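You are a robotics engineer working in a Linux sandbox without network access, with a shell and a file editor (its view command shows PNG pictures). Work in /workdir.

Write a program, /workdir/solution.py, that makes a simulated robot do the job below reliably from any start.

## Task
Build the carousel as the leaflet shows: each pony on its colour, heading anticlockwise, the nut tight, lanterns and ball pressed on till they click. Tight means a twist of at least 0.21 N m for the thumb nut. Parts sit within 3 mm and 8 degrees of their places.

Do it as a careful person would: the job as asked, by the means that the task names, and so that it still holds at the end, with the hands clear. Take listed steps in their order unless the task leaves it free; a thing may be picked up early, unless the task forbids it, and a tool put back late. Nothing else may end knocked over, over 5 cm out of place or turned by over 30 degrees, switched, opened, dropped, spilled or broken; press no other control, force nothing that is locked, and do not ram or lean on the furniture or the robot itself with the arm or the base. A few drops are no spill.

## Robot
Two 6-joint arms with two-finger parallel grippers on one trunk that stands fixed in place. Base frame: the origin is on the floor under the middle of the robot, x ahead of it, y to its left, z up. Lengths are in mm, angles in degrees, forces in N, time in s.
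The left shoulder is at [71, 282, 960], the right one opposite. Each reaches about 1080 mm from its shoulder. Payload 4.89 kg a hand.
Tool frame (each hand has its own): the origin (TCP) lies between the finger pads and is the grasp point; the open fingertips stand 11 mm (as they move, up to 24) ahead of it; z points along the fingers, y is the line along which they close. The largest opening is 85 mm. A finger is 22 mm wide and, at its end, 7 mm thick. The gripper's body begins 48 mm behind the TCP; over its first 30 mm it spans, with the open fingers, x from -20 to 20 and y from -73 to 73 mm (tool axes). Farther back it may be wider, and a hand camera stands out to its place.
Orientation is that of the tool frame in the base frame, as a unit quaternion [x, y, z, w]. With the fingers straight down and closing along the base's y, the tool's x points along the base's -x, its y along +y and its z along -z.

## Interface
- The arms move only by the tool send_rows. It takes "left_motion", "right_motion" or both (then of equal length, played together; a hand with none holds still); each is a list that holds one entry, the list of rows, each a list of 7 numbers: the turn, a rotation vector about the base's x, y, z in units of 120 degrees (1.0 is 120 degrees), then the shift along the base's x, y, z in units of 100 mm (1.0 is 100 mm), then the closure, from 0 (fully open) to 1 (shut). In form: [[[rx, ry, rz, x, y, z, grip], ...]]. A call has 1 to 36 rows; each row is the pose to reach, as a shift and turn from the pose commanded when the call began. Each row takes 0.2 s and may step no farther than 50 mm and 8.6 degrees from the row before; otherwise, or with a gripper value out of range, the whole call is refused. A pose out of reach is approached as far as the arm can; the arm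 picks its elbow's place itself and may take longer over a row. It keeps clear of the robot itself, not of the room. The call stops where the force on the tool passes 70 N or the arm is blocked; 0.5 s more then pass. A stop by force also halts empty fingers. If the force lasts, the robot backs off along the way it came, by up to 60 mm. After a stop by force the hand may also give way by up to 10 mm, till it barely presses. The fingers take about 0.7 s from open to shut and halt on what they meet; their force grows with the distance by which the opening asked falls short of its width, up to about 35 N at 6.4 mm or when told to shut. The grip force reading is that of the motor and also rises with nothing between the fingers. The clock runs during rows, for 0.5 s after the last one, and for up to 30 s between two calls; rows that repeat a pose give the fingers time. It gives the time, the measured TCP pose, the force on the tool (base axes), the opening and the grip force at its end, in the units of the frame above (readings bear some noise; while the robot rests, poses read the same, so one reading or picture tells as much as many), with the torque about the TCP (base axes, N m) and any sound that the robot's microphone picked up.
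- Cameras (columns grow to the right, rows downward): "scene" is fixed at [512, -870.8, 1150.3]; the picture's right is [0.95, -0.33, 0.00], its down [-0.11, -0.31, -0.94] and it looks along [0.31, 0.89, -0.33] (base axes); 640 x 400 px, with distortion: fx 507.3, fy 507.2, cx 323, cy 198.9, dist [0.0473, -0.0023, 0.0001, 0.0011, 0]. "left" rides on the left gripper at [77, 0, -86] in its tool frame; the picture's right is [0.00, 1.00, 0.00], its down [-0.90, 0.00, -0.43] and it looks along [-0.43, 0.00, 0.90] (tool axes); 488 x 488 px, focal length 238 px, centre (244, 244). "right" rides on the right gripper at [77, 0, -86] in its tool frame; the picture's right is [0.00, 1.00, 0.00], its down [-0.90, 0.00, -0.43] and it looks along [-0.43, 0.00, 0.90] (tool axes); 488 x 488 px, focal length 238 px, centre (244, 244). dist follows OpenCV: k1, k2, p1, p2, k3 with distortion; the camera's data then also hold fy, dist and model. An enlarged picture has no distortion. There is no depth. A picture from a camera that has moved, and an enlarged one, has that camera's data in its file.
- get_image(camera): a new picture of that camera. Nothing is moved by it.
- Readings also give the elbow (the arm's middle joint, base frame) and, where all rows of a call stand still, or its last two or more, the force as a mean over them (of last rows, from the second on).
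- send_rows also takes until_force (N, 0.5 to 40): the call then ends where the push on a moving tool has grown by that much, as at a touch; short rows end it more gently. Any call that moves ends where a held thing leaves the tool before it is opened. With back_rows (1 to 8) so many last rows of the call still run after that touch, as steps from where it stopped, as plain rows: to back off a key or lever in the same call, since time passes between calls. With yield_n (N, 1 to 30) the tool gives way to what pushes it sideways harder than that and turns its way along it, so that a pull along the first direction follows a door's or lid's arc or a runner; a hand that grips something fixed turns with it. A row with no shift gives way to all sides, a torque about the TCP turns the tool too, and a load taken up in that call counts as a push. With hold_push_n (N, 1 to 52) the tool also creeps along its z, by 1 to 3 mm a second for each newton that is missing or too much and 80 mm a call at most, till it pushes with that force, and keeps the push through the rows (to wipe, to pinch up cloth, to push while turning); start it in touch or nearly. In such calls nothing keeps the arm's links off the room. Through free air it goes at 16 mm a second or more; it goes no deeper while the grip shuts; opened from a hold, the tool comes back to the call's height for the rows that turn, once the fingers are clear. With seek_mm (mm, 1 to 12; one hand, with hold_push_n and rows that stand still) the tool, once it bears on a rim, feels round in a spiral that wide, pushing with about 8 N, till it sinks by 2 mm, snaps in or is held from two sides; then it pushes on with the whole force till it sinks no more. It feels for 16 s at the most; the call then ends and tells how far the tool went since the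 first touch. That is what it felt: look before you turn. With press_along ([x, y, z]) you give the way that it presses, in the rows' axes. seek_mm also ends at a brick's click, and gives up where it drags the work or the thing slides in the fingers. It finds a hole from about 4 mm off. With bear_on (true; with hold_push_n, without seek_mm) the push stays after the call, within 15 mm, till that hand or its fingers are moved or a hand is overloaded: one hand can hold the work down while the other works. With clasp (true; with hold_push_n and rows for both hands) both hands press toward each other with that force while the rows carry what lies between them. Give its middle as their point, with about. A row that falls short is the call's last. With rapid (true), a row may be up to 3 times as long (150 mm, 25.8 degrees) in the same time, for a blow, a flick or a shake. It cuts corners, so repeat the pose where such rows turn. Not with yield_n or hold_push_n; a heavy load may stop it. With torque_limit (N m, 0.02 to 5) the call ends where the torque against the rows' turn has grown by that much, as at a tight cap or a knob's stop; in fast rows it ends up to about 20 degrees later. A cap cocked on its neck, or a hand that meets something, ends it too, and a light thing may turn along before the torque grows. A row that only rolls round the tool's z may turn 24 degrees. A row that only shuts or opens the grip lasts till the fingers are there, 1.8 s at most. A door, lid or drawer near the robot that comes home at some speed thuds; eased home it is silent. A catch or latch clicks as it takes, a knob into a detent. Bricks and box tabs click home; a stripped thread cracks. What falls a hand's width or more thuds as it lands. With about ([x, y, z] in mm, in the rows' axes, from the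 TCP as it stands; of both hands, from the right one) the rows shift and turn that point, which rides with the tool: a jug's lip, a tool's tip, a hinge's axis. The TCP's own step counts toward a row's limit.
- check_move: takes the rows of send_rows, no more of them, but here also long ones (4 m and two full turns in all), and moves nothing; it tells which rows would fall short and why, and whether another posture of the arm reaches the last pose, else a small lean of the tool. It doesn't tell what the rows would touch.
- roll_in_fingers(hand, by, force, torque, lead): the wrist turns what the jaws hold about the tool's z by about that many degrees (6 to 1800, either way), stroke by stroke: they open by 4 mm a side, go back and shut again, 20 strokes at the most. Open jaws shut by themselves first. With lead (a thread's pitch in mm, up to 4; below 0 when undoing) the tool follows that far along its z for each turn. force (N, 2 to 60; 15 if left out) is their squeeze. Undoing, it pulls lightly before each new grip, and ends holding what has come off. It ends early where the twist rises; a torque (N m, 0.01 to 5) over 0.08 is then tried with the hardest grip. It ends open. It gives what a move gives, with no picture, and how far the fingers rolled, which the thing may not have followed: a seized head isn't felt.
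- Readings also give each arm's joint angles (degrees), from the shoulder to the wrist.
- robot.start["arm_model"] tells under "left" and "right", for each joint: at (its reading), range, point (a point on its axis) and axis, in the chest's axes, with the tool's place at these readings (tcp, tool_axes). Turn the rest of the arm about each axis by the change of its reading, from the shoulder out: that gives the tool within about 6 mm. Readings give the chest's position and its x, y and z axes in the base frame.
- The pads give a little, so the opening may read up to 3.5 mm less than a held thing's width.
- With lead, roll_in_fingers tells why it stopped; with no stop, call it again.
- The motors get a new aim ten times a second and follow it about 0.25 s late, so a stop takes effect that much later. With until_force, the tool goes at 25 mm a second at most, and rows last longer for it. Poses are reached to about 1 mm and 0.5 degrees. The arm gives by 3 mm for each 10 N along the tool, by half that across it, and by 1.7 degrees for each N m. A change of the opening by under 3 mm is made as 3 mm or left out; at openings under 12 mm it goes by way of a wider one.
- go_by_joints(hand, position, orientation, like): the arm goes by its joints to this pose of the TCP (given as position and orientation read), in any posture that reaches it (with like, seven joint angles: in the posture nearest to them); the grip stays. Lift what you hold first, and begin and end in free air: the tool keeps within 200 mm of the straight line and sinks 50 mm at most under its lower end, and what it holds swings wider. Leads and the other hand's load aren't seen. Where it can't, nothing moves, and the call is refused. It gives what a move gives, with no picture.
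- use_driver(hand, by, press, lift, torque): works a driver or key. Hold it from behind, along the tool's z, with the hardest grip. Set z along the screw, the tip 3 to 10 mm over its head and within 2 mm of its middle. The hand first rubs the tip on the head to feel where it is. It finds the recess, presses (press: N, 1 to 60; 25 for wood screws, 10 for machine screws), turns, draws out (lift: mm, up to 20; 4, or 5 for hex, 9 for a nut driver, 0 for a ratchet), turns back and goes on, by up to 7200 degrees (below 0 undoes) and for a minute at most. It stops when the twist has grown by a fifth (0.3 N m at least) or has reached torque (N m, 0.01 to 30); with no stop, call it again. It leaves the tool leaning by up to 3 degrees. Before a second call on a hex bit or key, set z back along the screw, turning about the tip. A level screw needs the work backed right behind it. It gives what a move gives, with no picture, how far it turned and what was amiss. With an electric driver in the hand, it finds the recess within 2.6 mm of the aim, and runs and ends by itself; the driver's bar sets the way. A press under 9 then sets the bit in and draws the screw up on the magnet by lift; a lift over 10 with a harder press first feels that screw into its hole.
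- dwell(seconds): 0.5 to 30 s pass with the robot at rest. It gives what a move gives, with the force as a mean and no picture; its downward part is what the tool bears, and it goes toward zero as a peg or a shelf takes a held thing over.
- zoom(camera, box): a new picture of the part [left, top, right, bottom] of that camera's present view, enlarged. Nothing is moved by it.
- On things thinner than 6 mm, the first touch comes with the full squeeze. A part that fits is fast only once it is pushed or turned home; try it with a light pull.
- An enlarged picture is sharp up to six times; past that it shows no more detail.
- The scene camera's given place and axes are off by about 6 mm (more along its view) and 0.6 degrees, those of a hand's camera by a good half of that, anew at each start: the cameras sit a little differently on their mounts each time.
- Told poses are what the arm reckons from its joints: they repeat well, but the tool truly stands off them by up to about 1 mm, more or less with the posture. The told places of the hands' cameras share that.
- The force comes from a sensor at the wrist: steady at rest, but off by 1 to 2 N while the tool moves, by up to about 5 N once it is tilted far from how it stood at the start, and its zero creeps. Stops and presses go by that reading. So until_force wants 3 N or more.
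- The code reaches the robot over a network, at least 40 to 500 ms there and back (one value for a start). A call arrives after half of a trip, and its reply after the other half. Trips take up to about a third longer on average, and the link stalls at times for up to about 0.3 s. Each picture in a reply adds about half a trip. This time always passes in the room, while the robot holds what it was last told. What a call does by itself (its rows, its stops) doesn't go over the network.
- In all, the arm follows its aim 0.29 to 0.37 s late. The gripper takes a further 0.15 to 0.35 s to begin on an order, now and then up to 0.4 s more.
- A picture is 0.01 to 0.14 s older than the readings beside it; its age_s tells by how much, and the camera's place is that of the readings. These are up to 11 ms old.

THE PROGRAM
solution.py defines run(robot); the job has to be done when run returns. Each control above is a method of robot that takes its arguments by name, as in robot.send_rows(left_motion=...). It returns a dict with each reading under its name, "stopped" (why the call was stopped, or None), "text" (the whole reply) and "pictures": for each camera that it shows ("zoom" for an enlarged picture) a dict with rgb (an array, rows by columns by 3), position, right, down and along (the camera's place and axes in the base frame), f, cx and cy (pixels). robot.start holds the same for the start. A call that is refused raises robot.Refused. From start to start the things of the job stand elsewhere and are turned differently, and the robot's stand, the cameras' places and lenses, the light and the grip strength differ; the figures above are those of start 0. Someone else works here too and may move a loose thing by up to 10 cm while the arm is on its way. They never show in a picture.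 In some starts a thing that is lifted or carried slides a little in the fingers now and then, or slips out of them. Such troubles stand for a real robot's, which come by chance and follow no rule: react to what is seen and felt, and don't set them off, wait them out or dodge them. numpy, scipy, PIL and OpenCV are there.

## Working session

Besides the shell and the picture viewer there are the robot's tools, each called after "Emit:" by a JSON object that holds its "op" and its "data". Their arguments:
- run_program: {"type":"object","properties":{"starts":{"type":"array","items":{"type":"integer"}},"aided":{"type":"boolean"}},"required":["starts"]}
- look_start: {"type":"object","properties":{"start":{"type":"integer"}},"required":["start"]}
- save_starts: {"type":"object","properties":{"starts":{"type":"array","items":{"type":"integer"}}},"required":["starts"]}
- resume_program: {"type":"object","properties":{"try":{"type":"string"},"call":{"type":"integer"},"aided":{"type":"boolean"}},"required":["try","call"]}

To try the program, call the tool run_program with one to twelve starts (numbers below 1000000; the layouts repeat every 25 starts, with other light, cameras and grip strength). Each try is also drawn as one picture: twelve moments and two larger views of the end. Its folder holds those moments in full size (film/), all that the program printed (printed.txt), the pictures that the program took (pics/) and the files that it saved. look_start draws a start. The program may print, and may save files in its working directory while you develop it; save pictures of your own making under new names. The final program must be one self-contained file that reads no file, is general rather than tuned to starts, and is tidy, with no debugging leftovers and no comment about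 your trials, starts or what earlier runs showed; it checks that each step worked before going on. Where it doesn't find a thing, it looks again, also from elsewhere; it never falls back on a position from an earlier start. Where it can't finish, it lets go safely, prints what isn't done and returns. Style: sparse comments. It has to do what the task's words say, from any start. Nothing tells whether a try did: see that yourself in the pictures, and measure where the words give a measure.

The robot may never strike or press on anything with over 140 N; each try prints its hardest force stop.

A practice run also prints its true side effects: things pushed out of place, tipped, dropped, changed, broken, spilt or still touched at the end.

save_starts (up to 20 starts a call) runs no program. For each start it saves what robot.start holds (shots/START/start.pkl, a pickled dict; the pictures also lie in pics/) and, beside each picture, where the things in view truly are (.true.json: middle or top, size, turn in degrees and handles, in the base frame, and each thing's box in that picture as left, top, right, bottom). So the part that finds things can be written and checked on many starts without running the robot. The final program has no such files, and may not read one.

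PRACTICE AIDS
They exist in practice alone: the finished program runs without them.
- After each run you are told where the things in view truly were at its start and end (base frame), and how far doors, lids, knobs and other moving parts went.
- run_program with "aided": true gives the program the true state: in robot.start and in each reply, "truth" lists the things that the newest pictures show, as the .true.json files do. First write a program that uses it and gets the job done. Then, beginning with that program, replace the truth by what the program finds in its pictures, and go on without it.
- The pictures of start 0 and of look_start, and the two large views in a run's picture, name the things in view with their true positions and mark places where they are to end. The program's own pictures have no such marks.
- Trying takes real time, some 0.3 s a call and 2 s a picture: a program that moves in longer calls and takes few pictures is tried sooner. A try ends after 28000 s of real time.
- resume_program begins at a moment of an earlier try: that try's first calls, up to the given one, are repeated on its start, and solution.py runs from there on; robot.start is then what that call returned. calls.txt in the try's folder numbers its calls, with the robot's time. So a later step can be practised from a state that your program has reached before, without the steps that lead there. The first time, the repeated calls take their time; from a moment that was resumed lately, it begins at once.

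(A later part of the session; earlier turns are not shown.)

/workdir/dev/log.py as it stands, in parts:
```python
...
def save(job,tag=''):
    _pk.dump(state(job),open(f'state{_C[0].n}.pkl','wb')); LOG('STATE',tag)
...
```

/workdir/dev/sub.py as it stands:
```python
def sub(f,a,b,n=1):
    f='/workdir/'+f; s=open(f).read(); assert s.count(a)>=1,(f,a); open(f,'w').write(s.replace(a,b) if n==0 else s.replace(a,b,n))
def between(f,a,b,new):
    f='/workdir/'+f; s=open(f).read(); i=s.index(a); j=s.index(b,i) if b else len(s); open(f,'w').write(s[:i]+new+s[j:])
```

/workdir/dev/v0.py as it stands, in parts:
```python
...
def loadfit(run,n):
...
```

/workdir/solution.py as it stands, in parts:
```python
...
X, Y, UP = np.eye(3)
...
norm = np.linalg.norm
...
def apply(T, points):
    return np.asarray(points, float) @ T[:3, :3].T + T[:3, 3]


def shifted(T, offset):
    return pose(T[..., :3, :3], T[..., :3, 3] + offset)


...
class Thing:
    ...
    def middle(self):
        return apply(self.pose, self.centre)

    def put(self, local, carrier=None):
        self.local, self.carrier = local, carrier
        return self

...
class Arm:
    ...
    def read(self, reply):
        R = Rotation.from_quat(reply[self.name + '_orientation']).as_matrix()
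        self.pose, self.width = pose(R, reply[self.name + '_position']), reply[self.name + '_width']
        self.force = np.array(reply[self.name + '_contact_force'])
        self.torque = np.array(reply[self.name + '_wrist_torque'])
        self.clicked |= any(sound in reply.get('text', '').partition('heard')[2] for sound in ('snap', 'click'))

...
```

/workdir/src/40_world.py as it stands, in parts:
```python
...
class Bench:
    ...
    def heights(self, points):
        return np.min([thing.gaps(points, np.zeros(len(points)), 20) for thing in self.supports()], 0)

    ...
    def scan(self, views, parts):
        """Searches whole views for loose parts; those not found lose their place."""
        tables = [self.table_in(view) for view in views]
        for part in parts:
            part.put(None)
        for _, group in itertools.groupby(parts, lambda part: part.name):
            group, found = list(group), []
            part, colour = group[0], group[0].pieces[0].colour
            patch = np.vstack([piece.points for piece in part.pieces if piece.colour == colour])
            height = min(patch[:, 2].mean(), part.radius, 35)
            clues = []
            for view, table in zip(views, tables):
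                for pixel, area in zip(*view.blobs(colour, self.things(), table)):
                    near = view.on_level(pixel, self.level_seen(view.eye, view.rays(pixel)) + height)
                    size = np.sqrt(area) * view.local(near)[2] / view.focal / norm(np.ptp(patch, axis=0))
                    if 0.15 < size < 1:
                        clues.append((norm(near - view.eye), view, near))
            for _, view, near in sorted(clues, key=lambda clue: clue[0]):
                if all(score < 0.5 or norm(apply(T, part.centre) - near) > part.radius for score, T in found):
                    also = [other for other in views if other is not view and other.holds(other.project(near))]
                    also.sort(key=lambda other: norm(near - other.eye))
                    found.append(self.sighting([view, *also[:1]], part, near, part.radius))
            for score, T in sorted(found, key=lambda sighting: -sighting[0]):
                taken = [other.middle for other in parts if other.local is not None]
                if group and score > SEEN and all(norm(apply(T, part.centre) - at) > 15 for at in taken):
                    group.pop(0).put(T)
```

```bash
cd /workdir && python3 - <<'P'
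exec(open('dev/sub.py').read())
sub('src/40_world.py',"""                    group.pop(0).put(T)""","""                    sunk = min(self.heights(apply(T, part.points)).min(), 0)
                    group.pop(0).put(shifted(T, -sunk * UP))""")
P
./build.sh && awk 'length>120{print NR": "length}' solution.py; tail -8 src/40_world.py; cat > /tmp/t.py <<'P'
exec(open('/workdir/dev/v0.py').read())
import glob,json
# exercise scan() on a saved picture
v,th,others,T0,b=loadfit('030_start154',272)
L=min(b.lanterns,key=lambda p:norm(p.middle-[997,435,748])); b.scan([v],[L]); print(L.local is not None and (L.middle.round(1),b.heights(apply(L.pose,L.points)).min().round(2)))
P
OMP_NUM_THREADS=1 python3 /tmp/t.py; grep -c "LOG\|pickle\|STATE" solution.py; cp solution.py dev/solution_034.py
```

```text
                    also = [other for other in views if other is not view and other.holds(other.project(near))]
                    also.sort(key=lambda other: norm(near - other.eye))
                    found.append(self.sighting([view, *also[:1]], part, near, part.radius))
            for score, T in sorted(found, key=lambda sighting: -sighting[0]):
                taken = [other.middle for other in parts if other.local is not None]
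                if group and score > SEEN and all(norm(apply(T, part.centre) - at) > 15 for at in taken):
                    sunk = min(self.heights(apply(T, part.points)).min(), 0)
                    group.pop(0).put(shifted(T, -sunk * UP))
(array([996.9, 435.9, 748.7]), np.float64(-0.0))
0
```

Emit:
{"op": "run_program", "data": {"starts": [200,212,213,214,215,216,217,218,219,220,221,222]}}

```text
start 200: the program ran to its end; ended at 1774 s after 759 calls; force stops 0; side effects: none; picture: runs/034_start200/film.png
truly, at the start (base frame, mm): carousel deck middle [860.0, -10.0, 861.0], turned -90.0 degrees; pink pony middle [880.0, 280.0, 803.0], turned -90.0 degrees; blue pony middle [945.0, 375.0, 803.0], turned -90.0 degrees; yellow pony middle [880.0, 185.0, 803.0], turned -90.0 degrees; green pony middle [945.0, 185.0, 803.0], turned -90.0 degrees; orange pony middle [880.0, 375.0, 803.0], turned -90.0 degrees; purple pony middle [945.0, 280.0, 803.0], turned -90.0 degrees; teal column drum middle [980.0, -151.0, 765.0], turned 165.0 degrees; white column drum middle [666.0, 50.0, 754.0], turned 53.0 degrees; purple column drum middle [804.0, -171.0, 765.0], turned -178.0 degrees; orange column drum middle [740.0, -152.0, 765.0], turned 26.0 degrees; striped canopy middle [942.0, -350.0, 774.0], turned -4.0 degrees; canopy collar middle [746.0, -275.0, 756.0], turned -123.0 degrees; toy lantern middle [764.0, 446.0, 748.0], turned -141.0 degrees; toy lantern middle [914.0, 266.0, 759.0], turned 177.0 degrees; toy lantern middle [796.0, 144.0, 759.0], turned -169.0 degrees
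truly, at the end (base frame, mm): carousel deck middle [860.0, -9.0, 861.0], turned -90.0 degrees; pink pony middle [794.0, -9.0, 829.0], turned -90.0 degrees; blue pony middle [827.0, -66.0, 829.0], turned -30.0 degrees; yellow pony middle [893.0, -66.0, 829.0], turned 30.0 degrees; green pony middle [926.0, -9.0, 829.0], turned 90.0 degrees; orange pony middle [894.0, 48.0, 829.0], turned 150.0 degrees; purple pony middle [827.0, 48.0, 829.0], turned -151.0 degrees; teal column drum middle [860.0, -9.0, 791.0], turned 170.0 degrees; white column drum middle [861.0, -9.0, 819.0], turned 54.0 degrees; purple column drum middle [860.0, -9.0, 847.0], turned -163.0 degrees; orange column drum middle [860.0, -9.0, 875.0], turned 39.0 degrees; striped canopy middle [860.0, -9.0, 912.0], turned 29.0 degrees; canopy collar middle [860.0, -10.0, 940.0], turned -110.0 degrees; toy lantern middle [860.0, 82.0, 794.0], turned -166.0 degrees; toy lantern middle [781.0, 36.0, 794.0], turned 37.0 degrees; toy lantern middle [939.0, -55.0, 794.0], turned -129.0 degrees
lantern 6: the lantern is not where it was
orange pony: stopped in row 4 (left hand): the held thing left the tool; the commanded pose is now the measured one
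The carousel is built.

start 212: the program ran to its end; ended at 1608 s after 601 calls; force stops 0; side effects: none; picture: runs/034_start212/film.png
truly, at the start (base frame, mm): carousel deck middle [810.0, 40.0, 861.0], turned -90.0 degrees; pink pony middle [830.0, 330.0, 803.0], turned -90.0 degrees; blue pony middle [895.0, 425.0, 803.0], turned -90.0 degrees; yellow pony middle [830.0, 235.0, 803.0], turned -90.0 degrees; green pony middle [895.0, 235.0, 803.0], turned -90.0 degrees; orange pony middle [830.0, 425.0, 803.0], turned -90.0 degrees; purple pony middle [895.0, 330.0, 803.0], turned -90.0 degrees; teal column drum middle [879.0, -123.0, 765.0], turned -41.0 degrees; white column drum middle [650.0, -112.0, 765.0], turned -139.0 degrees; purple column drum middle [625.0, -1.0, 760.0], turned 63.0 degrees; orange column drum middle [666.0, 64.0, 765.0], turned 72.0 degrees; striped canopy middle [843.0, -340.0, 774.0], turned 115.0 degrees; canopy collar middle [675.0, -205.0, 756.0], turned -90.0 degrees; toy lantern middle [774.0, 504.0, 748.0], turned -117.0 degrees; toy lantern middle [595.0, 337.0, 748.0], turned -149.0 degrees; toy lantern middle [780.0, 205.0, 759.0], turned -115.0 degrees
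truly, at the end (base frame, mm): carousel deck middle [810.0, 39.0, 861.0], turned -90.0 degrees; pink pony middle [744.0, 40.0, 829.0], turned -90.0 degrees; blue pony middle [777.0, -18.0, 829.0], turned -30.0 degrees; yellow pony middle [843.0, -18.0, 829.0], turned 30.0 degrees; green pony middle [876.0, 39.0, 829.0], turned 90.0 degrees; orange pony middle [843.0, 96.0, 829.0], turned 149.0 degrees; purple pony middle [777.0, 97.0, 829.0], turned -150.0 degrees; teal column drum middle [810.0, 39.0, 791.0], turned -25.0 degrees; white column drum middle [810.0, 39.0, 819.0], turned -123.0 degrees; purple column drum middle [810.0, 39.0, 847.0], turned 46.0 degrees; orange column drum middle [810.0, 39.0, 875.0], turned 72.0 degrees; striped canopy middle [810.0, 39.0, 912.0], turned 147.0 degrees; canopy collar middle [811.0, 39.0, 940.0], turned -87.0 degrees; toy lantern middle [810.0, -52.0, 794.0], turned 165.0 degrees; toy lantern middle [889.0, 85.0, 794.0], turned 59.0 degrees; toy lantern middle [731.0, -6.0, 794.0], turned -63.0 degrees
The carousel is built.

start 213: the program ran to its end; ended at 1529 s after 608 calls; force stops 0; side effects: none; picture: runs/034_start213/film.png
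truly, at the start (base frame, mm): carousel deck middle [810.0, -60.0, 861.0], turned -90.0 degrees; pink pony middle [830.0, 230.0, 803.0], turned -90.0 degrees; blue pony middle [895.0, 325.0, 803.0], turned -90.0 degrees; yellow pony middle [830.0, 135.0, 803.0], turned -90.0 degrees; green pony middle [895.0, 135.0, 803.0], turned -90.0 degrees; orange pony middle [830.0, 325.0, 803.0], turned -90.0 degrees; purple pony middle [895.0, 230.0, 803.0], turned -90.0 degrees; teal column drum middle [824.0, -222.0, 765.0], turned -90.0 degrees; white column drum middle [619.0, -118.0, 754.0], turned -113.0 degrees; purple column drum middle [896.0, -222.0, 765.0], turned -90.0 degrees; orange column drum middle [617.0, -201.0, 754.0], turned 149.0 degrees; striped canopy middle [857.0, -407.0, 774.0], turned -14.0 degrees; canopy collar middle [644.0, -336.0, 756.0], turned 53.0 degrees; toy lantern middle [790.0, 153.0, 759.0], turned 16.0 degrees; toy lantern middle [862.0, 311.0, 759.0], turned -88.0 degrees; toy lantern middle [761.0, 102.0, 759.0], turned -65.0 degrees
truly, at the end (base frame, mm): carousel deck middle [810.0, -60.0, 861.0], turned -90.0 degrees; pink pony middle [744.0, -59.0, 829.0], turned -90.0 degrees; blue pony middle [777.0, -117.0, 829.0], turned -30.0 degrees; yellow pony middle [843.0, -117.0, 829.0], turned 30.0 degrees; green pony middle [876.0, -59.0, 829.0], turned 90.0 degrees; orange pony middle [843.0, -2.0, 829.0], turned 150.0 degrees; purple pony middle [777.0, -2.0, 829.0], turned -150.0 degrees; teal column drum middle [810.0, -60.0, 791.0], turned -85.0 degrees; white column drum middle [810.0, -60.0, 819.0], turned -92.0 degrees; purple column drum middle [810.0, -60.0, 847.0], turned -83.0 degrees; striped canopy middle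 [810.0, -59.0, 912.0], turned 15.0 degrees; canopy collar middle [810.0, -59.0, 940.0], turned 69.0 degrees; toy lantern middle [731.0, -14.0, 794.0], turned 49.0 degrees; toy lantern middle [731.0, -105.0, 794.0], turned -107.0 degrees; toy lantern middle [889.0, -14.0, 794.0], turned 102.0 degrees; toy lantern middle [889.0, -105.0, 794.0], turned 170.0 degrees
The carousel is built.

start 214: the program ran to its end; ended at 1258 s after 546 calls; force stops 0; side effects: none; picture: runs/034_start214/film.png
truly, at the start (base frame, mm): carousel deck middle [810.0, -60.0, 861.0], turned -90.0 degrees; pink pony middle [830.0, 230.0, 803.0], turned -90.0 degrees; blue pony middle [895.0, 325.0, 803.0], turned -90.0 degrees; yellow pony middle [830.0, 135.0, 803.0], turned -90.0 degrees; green pony middle [895.0, 135.0, 803.0], turned -90.0 degrees; orange pony middle [830.0, 325.0, 803.0], turned -90.0 degrees; purple pony middle [895.0, 230.0, 803.0], turned -90.0 degrees; teal column drum middle [606.0, -17.0, 754.0], turned -87.0 degrees; white column drum middle [647.0, -153.0, 765.0], turned -150.0 degrees; purple column drum middle [909.0, -205.0, 765.0], turned 43.0 degrees; orange column drum middle [781.0, -206.0, 765.0], turned 61.0 degrees; striped canopy middle [844.0, -444.0, 774.0], turned -83.0 degrees; canopy collar middle [621.0, -397.0, 745.0], turned -172.0 degrees; toy lantern middle [654.0, 293.0, 759.0], turned -82.0 degrees; toy lantern middle [780.0, 252.0, 759.0], turned 161.0 degrees; toy lantern middle [796.0, 119.0, 759.0], turned -24.0 degrees
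truly, at the end (base frame, mm): carousel deck middle [813.0, -60.0, 861.0], turned -88.0 degrees; pink pony middle [747.0, -61.0, 829.0], turned -88.0 degrees; blue pony middle [781.0, -117.0, 829.0], turned -28.0 degrees; yellow pony middle [847.0, -116.0, 829.0], turned 31.0 degrees; green pony middle [878.0, -58.0, 829.0], turned 91.0 degrees; orange pony middle [844.0, -2.0, 829.0], turned 152.0 degrees; purple pony middle [778.0, -3.0, 829.0], turned -148.0 degrees; teal column drum middle [813.0, -59.0, 791.0], turned -87.0 degrees; white column drum middle [813.0, -59.0, 819.0], turned -145.0 degrees; purple column drum middle [813.0, -59.0, 847.0], turned 31.0 degrees; orange column drum middle [813.0, -59.0, 875.0], turned 64.0 degrees; striped canopy middle [813.0, -60.0, 912.0], turned -58.0 degrees; canopy collar middle [813.0, -60.0, 940.0], turned -141.0 degrees; toy lantern middle [890.0, -12.0, 794.0], turned 119.0 degrees; toy lantern middle [810.0, 31.0, 794.0], turned -150.0 degrees; toy lantern middle [733.0, -16.0, 794.0], turned 42.0 degrees
The carousel is built.

start 215: the program ran to its end; ended at 1776 s after 722 calls; force stops 0; side effects: none; picture: runs/034_start215/film.png
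truly, at the start (base frame, mm): carousel deck middle [810.0, -10.0, 861.0], turned -90.0 degrees; pink pony middle [830.0, 280.0, 803.0], turned -90.0 degrees; blue pony middle [895.0, 375.0, 803.0], turned -90.0 degrees; yellow pony middle [830.0, 185.0, 803.0], turned -90.0 degrees; green pony middle [895.0, 185.0, 803.0], turned -90.0 degrees; orange pony middle [830.0, 375.0, 803.0], turned -90.0 degrees; purple pony middle [895.0, 280.0, 803.0], turned -90.0 degrees; teal column drum middle [605.0, -160.0, 754.0], turned 73.0 degrees; white column drum middle [649.0, -45.0, 765.0], turned 121.0 degrees; purple column drum middle [919.0, -158.0, 765.0], turned 44.0 degrees; orange column drum middle [822.0, -160.0, 765.0], turned 95.0 degrees; striped canopy middle [846.0, -394.0, 774.0], turned 53.0 degrees; canopy collar middle [664.0, -275.0, 756.0], turned 110.0 degrees; toy lantern middle [605.0, 181.0, 748.0], turned 15.0 degrees; toy lantern middle [729.0, 337.0, 759.0], turned 6.0 degrees; toy lantern middle [741.0, 148.0, 759.0], turned 30.0 degrees
truly, at the end (base frame, mm): carousel deck middle [810.0, -10.0, 861.0], turned -91.0 degrees; pink pony middle [744.0, -9.0, 829.0], turned -90.0 degrees; blue pony middle [777.0, -67.0, 829.0], turned -31.0 degrees; yellow pony middle [843.0, -68.0, 829.0], turned 30.0 degrees; green pony middle [877.0, -11.0, 829.0], turned 89.0 degrees; orange pony middle [844.0, 46.0, 829.0], turned 150.0 degrees; purple pony middle [778.0, 47.0, 829.0], turned -151.0 degrees; teal column drum middle [810.0, -10.0, 791.0], turned 100.0 degrees; white column drum middle [811.0, -10.0, 819.0], turned 110.0 degrees; purple column drum middle [810.0, -11.0, 847.0], turned 35.0 degrees; orange column drum middle [810.0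, -10.0, 875.0], turned 83.0 degrees; striped canopy middle [810.0, -10.0, 912.0], turned 121.0 degrees; canopy collar middle [811.0, -10.0, 940.0], turned 157.0 degrees; toy lantern middle [889.0, -56.0, 794.0], turned -47.0 degrees; toy lantern middle [890.0, 35.0, 794.0], turned 125.0 degrees; toy lantern middle [811.0, 81.0, 794.0], turned 149.0 degrees
collar: the collar is not in the fingers
The carousel is built.

start 216: the program ran to its end; ended at 1568 s after 669 calls; force stops 0; side effects: none; picture: runs/034_start216/film.png
truly, at the start (base frame, mm): carousel deck middle [810.0, -60.0, 861.0], turned -90.0 degrees; pink pony middle [830.0, 230.0, 803.0], turned -90.0 degrees; blue pony middle [895.0, 325.0, 803.0], turned -90.0 degrees; yellow pony middle [830.0, 135.0, 803.0], turned -90.0 degrees; green pony middle [895.0, 135.0, 803.0], turned -90.0 degrees; orange pony middle [830.0, 325.0, 803.0], turned -90.0 degrees; purple pony middle [895.0, 230.0, 803.0], turned -90.0 degrees; teal column drum middle [780.0, -226.0, 765.0], turned 2.0 degrees; white column drum middle [626.0, -123.0, 760.0], turned -48.0 degrees; purple column drum middle [954.0, -90.0, 760.0], turned 175.0 degrees; orange column drum middle [630.0, -207.0, 761.0], turned 74.0 degrees; striped canopy middle [899.0, -444.0, 774.0], turned -45.0 degrees; canopy collar middle [728.0, -398.0, 756.0], turned 13.0 degrees; toy lantern middle [777.0, 408.0, 748.0], turned 35.0 degrees; toy lantern middle [861.0, 179.0, 759.0], turned 88.0 degrees; toy lantern middle [733.0, 116.0, 759.0], turned -5.0 degrees
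truly, at the end (base frame, mm): carousel deck middle [811.0, -61.0, 861.0], turned -90.0 degrees; pink pony middle [745.0, -61.0, 829.0], turned -89.0 degrees; blue pony middle [778.0, -118.0, 829.0], turned -29.0 degrees; yellow pony middle [844.0, -117.0, 829.0], turned 31.0 degrees; green pony middle [877.0, -61.0, 829.0], turned 90.0 degrees; orange pony middle [843.0, -3.0, 829.0], turned 151.0 degrees; purple pony middle [777.0, -4.0, 829.0], turned -149.0 degrees; teal column drum middle [811.0, -61.0, 791.0], turned 12.0 degrees; white column drum middle [811.0, -61.0, 819.0], turned -47.0 degrees; purple column drum middle [810.0, -61.0, 847.0], turned 148.0 degrees; striped canopy middle [811.0, -60.0, 912.0], turned -20.0 degrees; canopy collar middle [811.0, -61.0, 940.0], turned 51.0 degrees; toy lantern middle [889.0, -15.0, 794.0], turned 135.0 degrees; toy lantern middle [732.0, -106.0, 794.0], turned -59.0 degrees; toy lantern middle [890.0, -106.0, 794.0], turned -156.0 degrees; toy lantern middle [732.0, -15.0, 794.0], turned 47.0 degrees
purple drum: the purple drum is not in the fingers
The carousel is built.

start 217: the program ran to its end; ended at 1898 s after 675 calls; force stops 0; side effects: none; picture: runs/034_start217/film.png
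truly, at the start (base frame, mm): carousel deck middle [810.0, -10.0, 861.0], turned -90.0 degrees; pink pony middle [830.0, 280.0, 803.0], turned -90.0 degrees; blue pony middle [895.0, 375.0, 803.0], turned -90.0 degrees; yellow pony middle [830.0, 185.0, 803.0], turned -90.0 degrees; green pony middle [895.0, 185.0, 803.0], turned -90.0 degrees; orange pony middle [830.0, 375.0, 803.0], turned -90.0 degrees; purple pony middle [895.0, 280.0, 803.0], turned -90.0 degrees; teal column drum middle [667.0, -30.0, 765.0], turned -50.0 degrees; white column drum middle [654.0, -95.0, 765.0], turned -123.0 degrees; purple column drum middle [931.0, -159.0, 765.0], turned -41.0 degrees; orange column drum middle [628.0, 30.0, 760.0], turned 21.0 degrees; striped canopy middle [825.0, -347.0, 774.0], turned 85.0 degrees; canopy collar middle [634.0, -259.0, 752.0], turned 62.0 degrees; toy lantern middle [936.0, 453.0, 748.0], turned 19.0 degrees; toy lantern middle [680.0, 389.0, 759.0], turned 19.0 degrees; toy lantern middle [798.0, 172.0, 759.0], turned -23.0 degrees
truly, at the end (base frame, mm): carousel deck middle [799.0, 30.0, 861.0], turned -93.0 degrees; pink pony middle [733.0, 34.0, 829.0], turned -92.0 degrees; blue pony middle [763.0, -25.0, 829.0], turned -33.0 degrees; yellow pony middle [829.0, -29.0, 829.0], turned 27.0 degrees; green pony middle [865.0, 27.0, 829.0], turned 87.0 degrees; orange pony middle [834.0, 86.0, 829.0], turned 147.0 degrees; purple pony middle [768.0, 89.0, 829.0], turned -153.0 degrees; teal column drum middle [799.0, 30.0, 791.0], turned -65.0 degrees; white column drum middle [799.0, 30.0, 819.0], turned -116.0 degrees; purple column drum middle [799.0, 30.0, 847.0], turned -28.0 degrees; orange column drum middle [798.0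, 30.0, 875.0], turned 40.0 degrees; striped canopy middle [798.0, 30.0, 912.0], turned 102.0 degrees; canopy collar middle [798.0, 30.0, 940.0], turned 41.0 degrees; toy lantern middle [718.0, -11.0, 794.0], turned -74.0 degrees; toy lantern middle [803.0, 121.0, 794.0], turned -170.0 degrees; toy lantern middle [794.0, -61.0, 794.0], turned -136.0 degrees
teal drum: the teal drum does not go down
The carousel is built.

start 218: the program ran to its end; ended at 1717 s after 774 calls; force stops 0; side effects: none; picture: runs/034_start218/film.png
truly, at the start (base frame, mm): carousel deck middle [815.0, -56.0, 861.0], turned -90.0 degrees; pink pony middle [835.0, 234.0, 803.0], turned -90.0 degrees; blue pony middle [900.0, 329.0, 803.0], turned -90.0 degrees; yellow pony middle [835.0, 139.0, 803.0], turned -90.0 degrees; green pony middle [900.0, 139.0, 803.0], turned -90.0 degrees; orange pony middle [835.0, 329.0, 803.0], turned -90.0 degrees; purple pony middle [900.0, 234.0, 803.0], turned -90.0 degrees; teal column drum middle [610.0, -151.0, 757.0], turned 81.0 degrees; white column drum middle [646.0, -102.0, 765.0], turned -91.0 degrees; purple column drum middle [707.0, -212.0, 765.0], turned -116.0 degrees; orange column drum middle [630.0, -41.0, 760.0], turned -176.0 degrees; striped canopy middle [890.0, -405.0, 774.0], turned 171.0 degrees; canopy collar middle [702.0, -350.0, 756.0], turned -113.0 degrees; toy lantern middle [604.0, 304.0, 748.0], turned 1.0 degrees; toy lantern middle [681.0, 246.0, 759.0], turned -24.0 degrees; toy lantern middle [742.0, 93.0, 759.0], turned 71.0 degrees
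truly, at the end (base frame, mm): carousel deck middle [811.0, -52.0, 861.0], turned -91.0 degrees; pink pony middle [745.0, -51.0, 829.0], turned -91.0 degrees; blue pony middle [777.0, -109.0, 829.0], turned -31.0 degrees; yellow pony middle [843.0, -110.0, 829.0], turned 29.0 degrees; green pony middle [877.0, -54.0, 829.0], turned 88.0 degrees; orange pony middle [845.0, 4.0, 829.0], turned 149.0 degrees; purple pony middle [780.0, 6.0, 829.0], turned -151.0 degrees; teal column drum middle [811.0, -52.0, 791.0], turned 5.0 degrees; white column drum middle [811.0, -53.0, 819.0], turned -105.0 degrees; purple column drum middle [811.0, -52.0, 847.0], turned -115.0 degrees; orange column drum middle [811.0, -52.0, 875.0], turned 173.0 degrees; striped canopy middle [811.0, -52.0, 912.0], turned -166.0 degrees; canopy collar middle [812.0, -52.0, 940.0], turned -94.0 degrees; toy lantern middle [891.0, -9.0, 794.0], turned 71.0 degrees; toy lantern middle [734.0, -5.0, 794.0], turned -24.0 degrees; toy lantern middle [889.0, -100.0, 794.0], turned -125.0 degrees
lantern 4: the lantern is not where it was
The carousel is built.

start 219: the program ran to its end; ended at 1517 s after 592 calls; force stops 0; side effects: none; picture: runs/034_start219/film.png
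truly, at the start (base frame, mm): carousel deck middle [875.0, -13.0, 861.0], turned -89.0 degrees; pink pony middle [890.0, 277.0, 803.0], turned -89.0 degrees; blue pony middle [953.0, 373.0, 803.0], turned -89.0 degrees; yellow pony middle [892.0, 182.0, 803.0], turned -89.0 degrees; green pony middle [957.0, 183.0, 803.0], turned -89.0 degrees; orange pony middle [888.0, 372.0, 803.0], turned -89.0 degrees; purple pony middle [955.0, 278.0, 803.0], turned -89.0 degrees; teal column drum middle [892.0, -175.0, 765.0], turned -89.0 degrees; white column drum middle [655.0, -4.0, 754.0], turned 150.0 degrees; purple column drum middle [794.0, -155.0, 765.0], turned -87.0 degrees; orange column drum middle [733.0, -22.0, 765.0], turned 171.0 degrees; striped canopy middle [883.0, -356.0, 774.0], turned 6.0 degrees; canopy collar middle [744.0, -261.0, 756.0], turned -89.0 degrees; toy lantern middle [848.0, 415.0, 759.0], turned 116.0 degrees; toy lantern middle [779.0, 285.0, 759.0], turned -129.0 degrees; toy lantern middle [818.0, 164.0, 759.0], turned -142.0 degrees
truly, at the end (base frame, mm): carousel deck middle [876.0, -13.0, 861.0], turned -89.0 degrees; pink pony middle [810.0, -14.0, 829.0], turned -89.0 degrees; blue pony middle [844.0, -71.0, 829.0], turned -29.0 degrees; yellow pony middle [910.0, -70.0, 829.0], turned 31.0 degrees; green pony middle [942.0, -12.0, 829.0], turned 90.0 degrees; orange pony middle [908.0, 44.0, 829.0], turned 150.0 degrees; purple pony middle [842.0, 43.0, 829.0], turned -149.0 degrees; teal column drum middle [876.0, -13.0, 791.0], turned -83.0 degrees; white column drum middle [876.0, -14.0, 819.0], turned 143.0 degrees; purple column drum middle [876.0, -13.0, 847.0], turned -71.0 degrees; orange column drum middle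 [876.0, -13.0, 875.0], turned 170.0 degrees; striped canopy middle [875.0, -13.0, 912.0], turned 29.0 degrees; canopy collar middle [876.0, -13.0, 940.0], turned -82.0 degrees; toy lantern middle [797.0, 31.0, 794.0], turned 134.0 degrees; toy lantern middle [955.0, -58.0, 794.0], turned -134.0 degrees; toy lantern middle [954.0, 33.0, 794.0], turned 107.0 degrees
The carousel is built.

start 220: the program ran to its end; ended at 1622 s after 685 calls; force stops 0; side effects: none; picture: runs/034_start220/film.png
truly, at the start (base frame, mm): carousel deck middle [810.0, 40.0, 861.0], turned -90.0 degrees; pink pony middle [830.0, 330.0, 803.0], turned -90.0 degrees; blue pony middle [895.0, 425.0, 803.0], turned -90.0 degrees; yellow pony middle [830.0, 235.0, 803.0], turned -90.0 degrees; green pony middle [895.0, 235.0, 803.0], turned -90.0 degrees; orange pony middle [830.0, 425.0, 803.0], turned -90.0 degrees; purple pony middle [895.0, 330.0, 803.0], turned -90.0 degrees; teal column drum middle [626.0, 76.0, 760.0], turned -131.0 degrees; white column drum middle [651.0, -68.0, 765.0], turned 98.0 degrees; purple column drum middle [739.0, -101.0, 765.0], turned 114.0 degrees; orange column drum middle [824.0, -109.0, 765.0], turned -46.0 degrees; striped canopy middle [896.0, -288.0, 774.0], turned -178.0 degrees; canopy collar middle [675.0, -205.0, 756.0], turned -90.0 degrees; toy lantern middle [663.0, 454.0, 759.0], turned -79.0 degrees; toy lantern middle [933.0, 490.0, 748.0], turned -137.0 degrees; toy lantern middle [791.0, 201.0, 759.0], turned 31.0 degrees
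truly, at the end (base frame, mm): carousel deck middle [810.0, 41.0, 861.0], turned -91.0 degrees; pink pony middle [744.0, 42.0, 829.0], turned -91.0 degrees; blue pony middle [776.0, -15.0, 829.0], turned -31.0 degrees; yellow pony middle [842.0, -16.0, 829.0], turned 29.0 degrees; green pony middle [876.0, 40.0, 829.0], turned 89.0 degrees; orange pony middle [844.0, 98.0, 829.0], turned 149.0 degrees; purple pony middle [778.0, 99.0, 829.0], turned -151.0 degrees; teal column drum middle [810.0, 42.0, 791.0], turned -129.0 degrees; white column drum middle [810.0, 41.0, 819.0], turned 114.0 degrees; purple column drum middle [810.0, 42.0, 847.0], turned 129.0 degrees; orange column drum middle [810.0, 42.0, 875.0], turned -47.0 degrees; striped canopy middle [811.0, 42.0, 912.0], turned -151.0 degrees; canopy collar middle [811.0, 42.0, 940.0], turned -63.0 degrees; toy lantern middle [888.0, -5.0, 794.0], turned -61.0 degrees; toy lantern middle [811.0, 132.0, 794.0], turned -161.0 degrees; toy lantern middle [809.0, -50.0, 794.0], turned -157.0 degrees
lantern 1: the lantern is not in the fingers
The carousel is built.

start 221: the program ran to its end; ended at 1426 s after 663 calls; force stops 0; side effects: none; picture: runs/034_start221/film.png
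truly, at the start (base frame, mm): carousel deck middle [810.0, -60.0, 861.0], turned -90.0 degrees; pink pony middle [830.0, 230.0, 803.0], turned -90.0 degrees; blue pony middle [895.0, 325.0, 803.0], turned -90.0 degrees; yellow pony middle [830.0, 135.0, 803.0], turned -90.0 degrees; green pony middle [895.0, 135.0, 803.0], turned -90.0 degrees; orange pony middle [830.0, 325.0, 803.0], turned -90.0 degrees; purple pony middle [895.0, 230.0, 803.0], turned -90.0 degrees; teal column drum middle [647.0, -72.0, 765.0], turned -89.0 degrees; white column drum middle [650.0, -205.0, 765.0], turned -142.0 degrees; purple column drum middle [927.0, -212.0, 765.0], turned -135.0 degrees; orange column drum middle [752.0, -222.0, 765.0], turned -90.0 degrees; striped canopy middle [830.0, -380.0, 774.0], turned -90.0 degrees; canopy collar middle [675.0, -305.0, 756.0], turned -90.0 degrees; toy lantern middle [871.0, 398.0, 748.0], turned -135.0 degrees; toy lantern middle [729.0, 327.0, 759.0], turned 2.0 degrees; toy lantern middle [726.0, 95.0, 759.0], turned 41.0 degrees
truly, at the end (base frame, mm): carousel deck middle [809.0, -59.0, 861.0], turned -90.0 degrees; pink pony middle [743.0, -59.0, 829.0], turned -90.0 degrees; blue pony middle [775.0, -116.0, 829.0], turned -30.0 degrees; yellow pony middle [842.0, -116.0, 829.0], turned 30.0 degrees; green pony middle [875.0, -59.0, 829.0], turned 90.0 degrees; orange pony middle [842.0, -2.0, 829.0], turned 150.0 degrees; purple pony middle [776.0, -2.0, 829.0], turned -151.0 degrees; teal column drum middle [808.0, -58.0, 791.0], turned -94.0 degrees; white column drum middle [808.0, -59.0, 819.0], turned -134.0 degrees; purple column drum middle [809.0, -58.0, 847.0], turned -126.0 degrees; orange column drum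 middle [809.0, -58.0, 875.0], turned -74.0 degrees; striped canopy middle [808.0, -59.0, 912.0], turned -75.0 degrees; canopy collar middle [809.0, -59.0, 940.0], turned -76.0 degrees; toy lantern middle [887.0, -105.0, 794.0], turned -75.0 degrees; toy lantern middle [730.0, -13.0, 794.0], turned 155.0 degrees; toy lantern middle [730.0, -104.0, 794.0], turned 177.0 degrees
blue pony: stopped in row 9 (left hand): the held thing left the tool; the commanded pose is now the measured one
The carousel is built.

start 222: the program ran to its end; ended at 1767 s after 638 calls; force stops 0; side effects: none; picture: runs/034_start222/film.png
truly, at the start (base frame, mm): carousel deck middle [860.0, -10.0, 861.0], turned -90.0 degrees; pink pony middle [880.0, 280.0, 803.0], turned -90.0 degrees; blue pony middle [945.0, 375.0, 803.0], turned -90.0 degrees; yellow pony middle [880.0, 185.0, 803.0], turned -90.0 degrees; green pony middle [945.0, 185.0, 803.0], turned -90.0 degrees; orange pony middle [880.0, 375.0, 803.0], turned -90.0 degrees; purple pony middle [945.0, 280.0, 803.0], turned -90.0 degrees; teal column drum middle [906.0, -153.0, 765.0], turned -97.0 degrees; white column drum middle [803.0, -174.0, 765.0], turned -107.0 degrees; purple column drum middle [673.0, -37.0, 759.0], turned 50.0 degrees; orange column drum middle [674.0, 90.0, 760.0], turned -82.0 degrees; striped canopy middle [880.0, -330.0, 774.0], turned -90.0 degrees; canopy collar middle [725.0, -255.0, 756.0], turned -90.0 degrees; toy lantern middle [976.0, 246.0, 759.0], turned 5.0 degrees; toy lantern middle [987.0, 449.0, 748.0], turned -127.0 degrees; toy lantern middle [813.0, 179.0, 759.0], turned -82.0 degrees
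truly, at the end (base frame, mm): carousel deck middle [861.0, -11.0, 861.0], turned -90.0 degrees; pink pony middle [794.0, -10.0, 829.0], turned -90.0 degrees; blue pony middle [827.0, -68.0, 829.0], turned -30.0 degrees; yellow pony middle [893.0, -68.0, 829.0], turned 30.0 degrees; green pony middle [926.0, -11.0, 829.0], turned 90.0 degrees; orange pony middle [894.0, 46.0, 829.0], turned 149.0 degrees; purple pony middle [828.0, 46.0, 829.0], turned -150.0 degrees; teal column drum middle [861.0, -11.0, 791.0], turned -120.0 degrees; white column drum middle [861.0, -10.0, 819.0], turned -94.0 degrees; purple column drum middle [861.0, -11.0, 847.0], turned 49.0 degrees; orange column drum middle [861.0, -11.0, 875.0], turned -94.0 degrees; striped canopy middle [861.0, -10.0, 912.0], turned -61.0 degrees; canopy collar middle [861.0, -10.0, 940.0], turned -66.0 degrees; toy lantern middle [782.0, 35.0, 794.0], turned 109.0 degrees; toy lantern middle [940.0, 34.0, 794.0], turned 11.0 degrees; toy lantern middle [861.0, 80.0, 794.0], turned 144.0 degrees
lantern 5: the lantern is not where it was
The carousel is built.
```

```bash
cd /workdir && cmp solution.py dev/solution_034.py && echo same && wc -l solution.py && ls runs | tail -15 && grep -n "open(\|pickle\|truth\|imwrite\|\.save(" solution.py | head; grep -n "#" solution.py | head -40
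```

```text
same
1972 solution.py
031_start211
032_start150
033_start150
034_start200
034_start212
034_start213
034_start214
034_start215
034_start216
034_start217
034_start218
034_start219
034_start220
034_start221
034_start222
17:# ---------------------------------------------------------------- geometry
105:# ---------------------------------------------------------------- the robot's build
195:# ---------------------------------------------------------------- solids
293:# ---------------------------------------------------------------- the kit, as the leaflet shows it
428:# ---------------------------------------------------------------- seeing
430:# hue, its spread, least and most saturation
732:# ---------------------------------------------------------------- the bench and what is known to be on it
891:# ---------------------------------------------------------------- an arm
1017:# ---------------------------------------------------------------- planning grips and ways
1392:# ---------------------------------------------------------------- looking about
1397:    # camera places over the board, for the left hand; the right one takes their mirror images
1562:# ---------------------------------------------------------------- picking up and putting down
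1707:# ---------------------------------------------------------------- building
1711:TWIST = 0.26  # N m; 0.21 is asked for
```

```bash
cd /workdir && ls runs/034_start217 runs/034_start217/film; for s in 200 212 213 214 215 216 217 218 219 220 221 222; do echo "== $s"; tail -n 12 runs/034_start$s/printed.txt; done
```

```text
runs/034_start217:
calls.txt
film
film.png
pics
printed.txt
solution.py

runs/034_start217/film:
00_0s.png
01_34s.png
02_87s.png
03_163s.png
04_294s.png
05_426s.png
06_672s.png
07_929s.png
08_1148s.png
09_1341s.png
10_1673s.png
11_1898s.png
== 200
lantern 6: the lantern is not where it was
orange pony: stopped in row 4 (left hand): the held thing left the tool; the commanded pose is now the measured one
The carousel is built.
== 212
The carousel is built.
== 213
The carousel is built.
== 214
The carousel is built.
== 215
collar: the collar is not in the fingers
The carousel is built.
== 216
purple drum: the purple drum is not in the fingers
The carousel is built.
== 217
teal drum: the teal drum does not go down
The carousel is built.
== 218
lantern 4: the lantern is not where it was
The carousel is built.
== 219
The carousel is built.
== 220
lantern 1: the lantern is not in the fingers
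The carousel is built.
== 221
blue pony: stopped in row 9 (left hand): the held thing left the tool; the commanded pose is now the measured one
The carousel is built.
== 222
lantern 5: the lantern is not where it was
The carousel is built.
```

View /workdir/runs/034_start217/film.png

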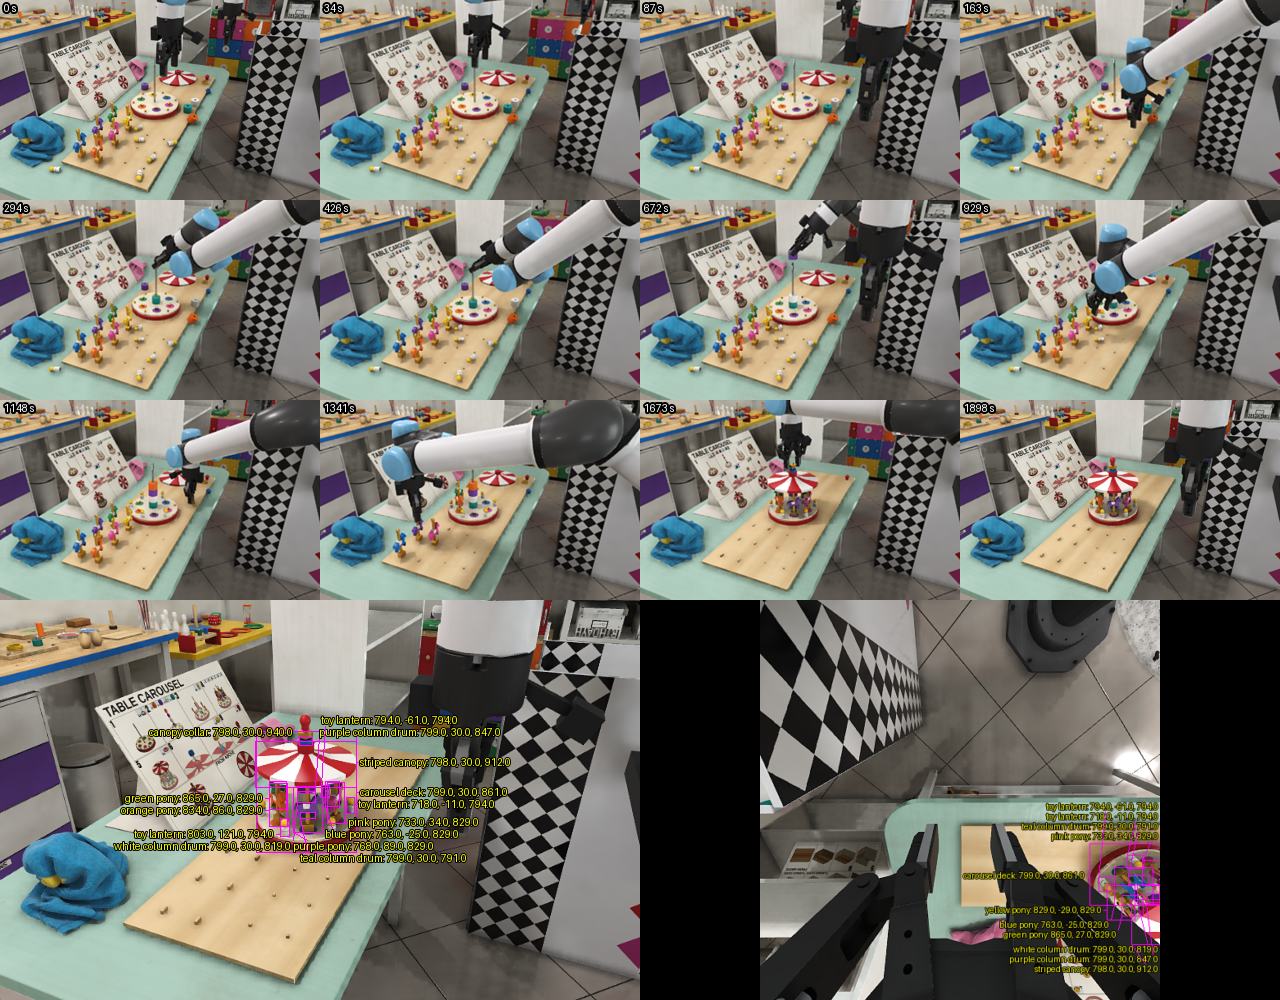

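View /workdir/runs/034_start221/film.png

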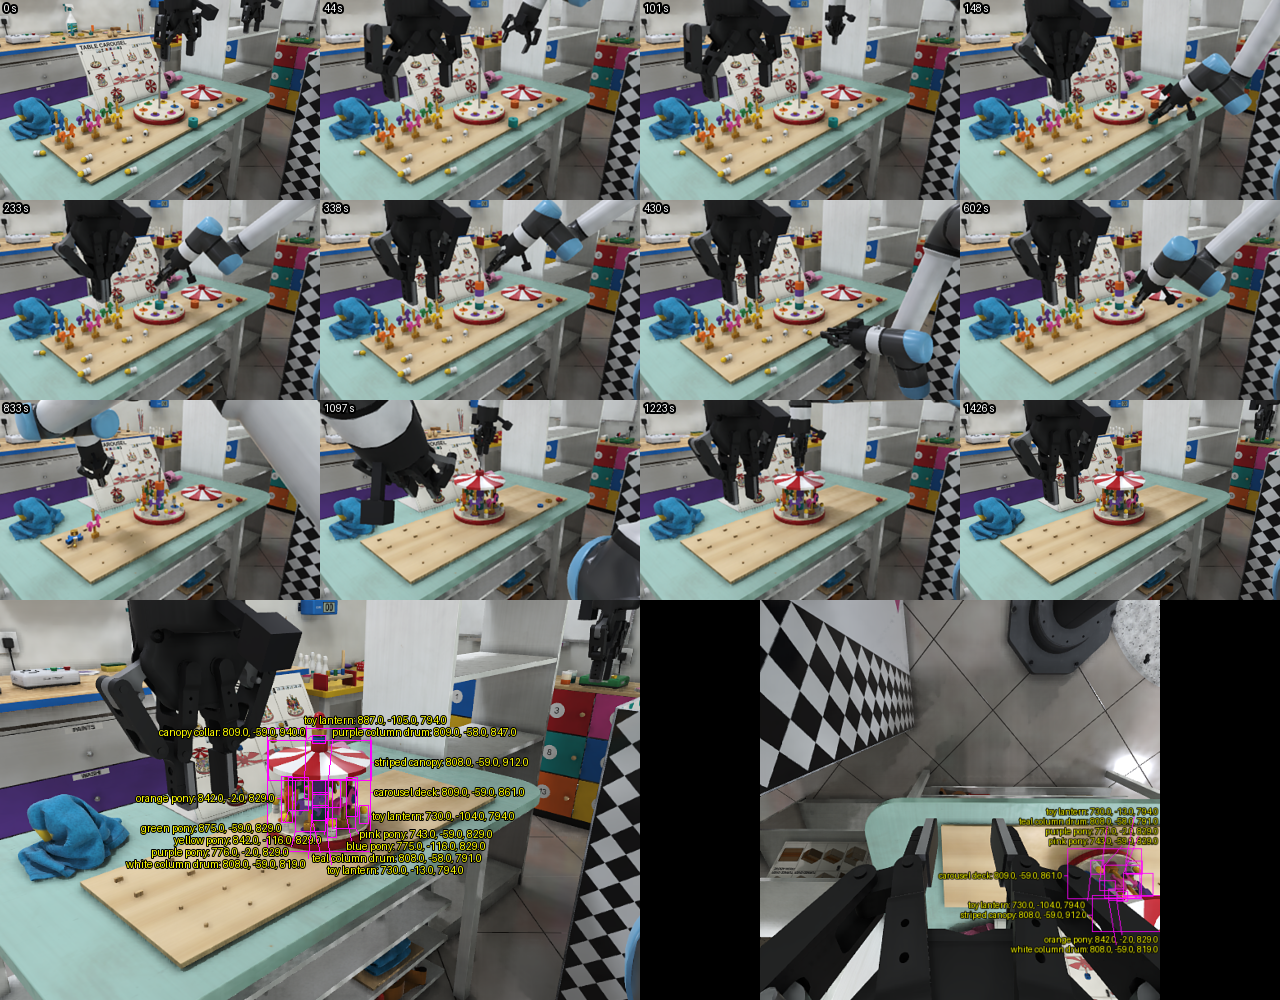

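```bash
cd /workdir && python3 - <<'E'
import glob
from PIL import Image, ImageDraw
S=[200]+list(range(212,223))
W,H=480,300
m=Image.new('RGB',(W*3,H*4))
for i,s in enumerate(S):
    f=sorted(glob.glob(f'runs/034_start{s}/film/*.png'))[-1]
    im=Image.open(f).convert('RGB'); w,h=im.size
    im=im.crop((int(w*.12),int(h*.15),int(w*.88),int(h*.91))).resize((W,H),Image.LANCZOS)
    ImageDraw.Draw(im).text((4,4),str(s),fill=(255,255,0))
    m.paste(im,((i%3)*W,(i//3)*H))
m.save('dev/ends_034.png')
E
```

```text
(no output)
```

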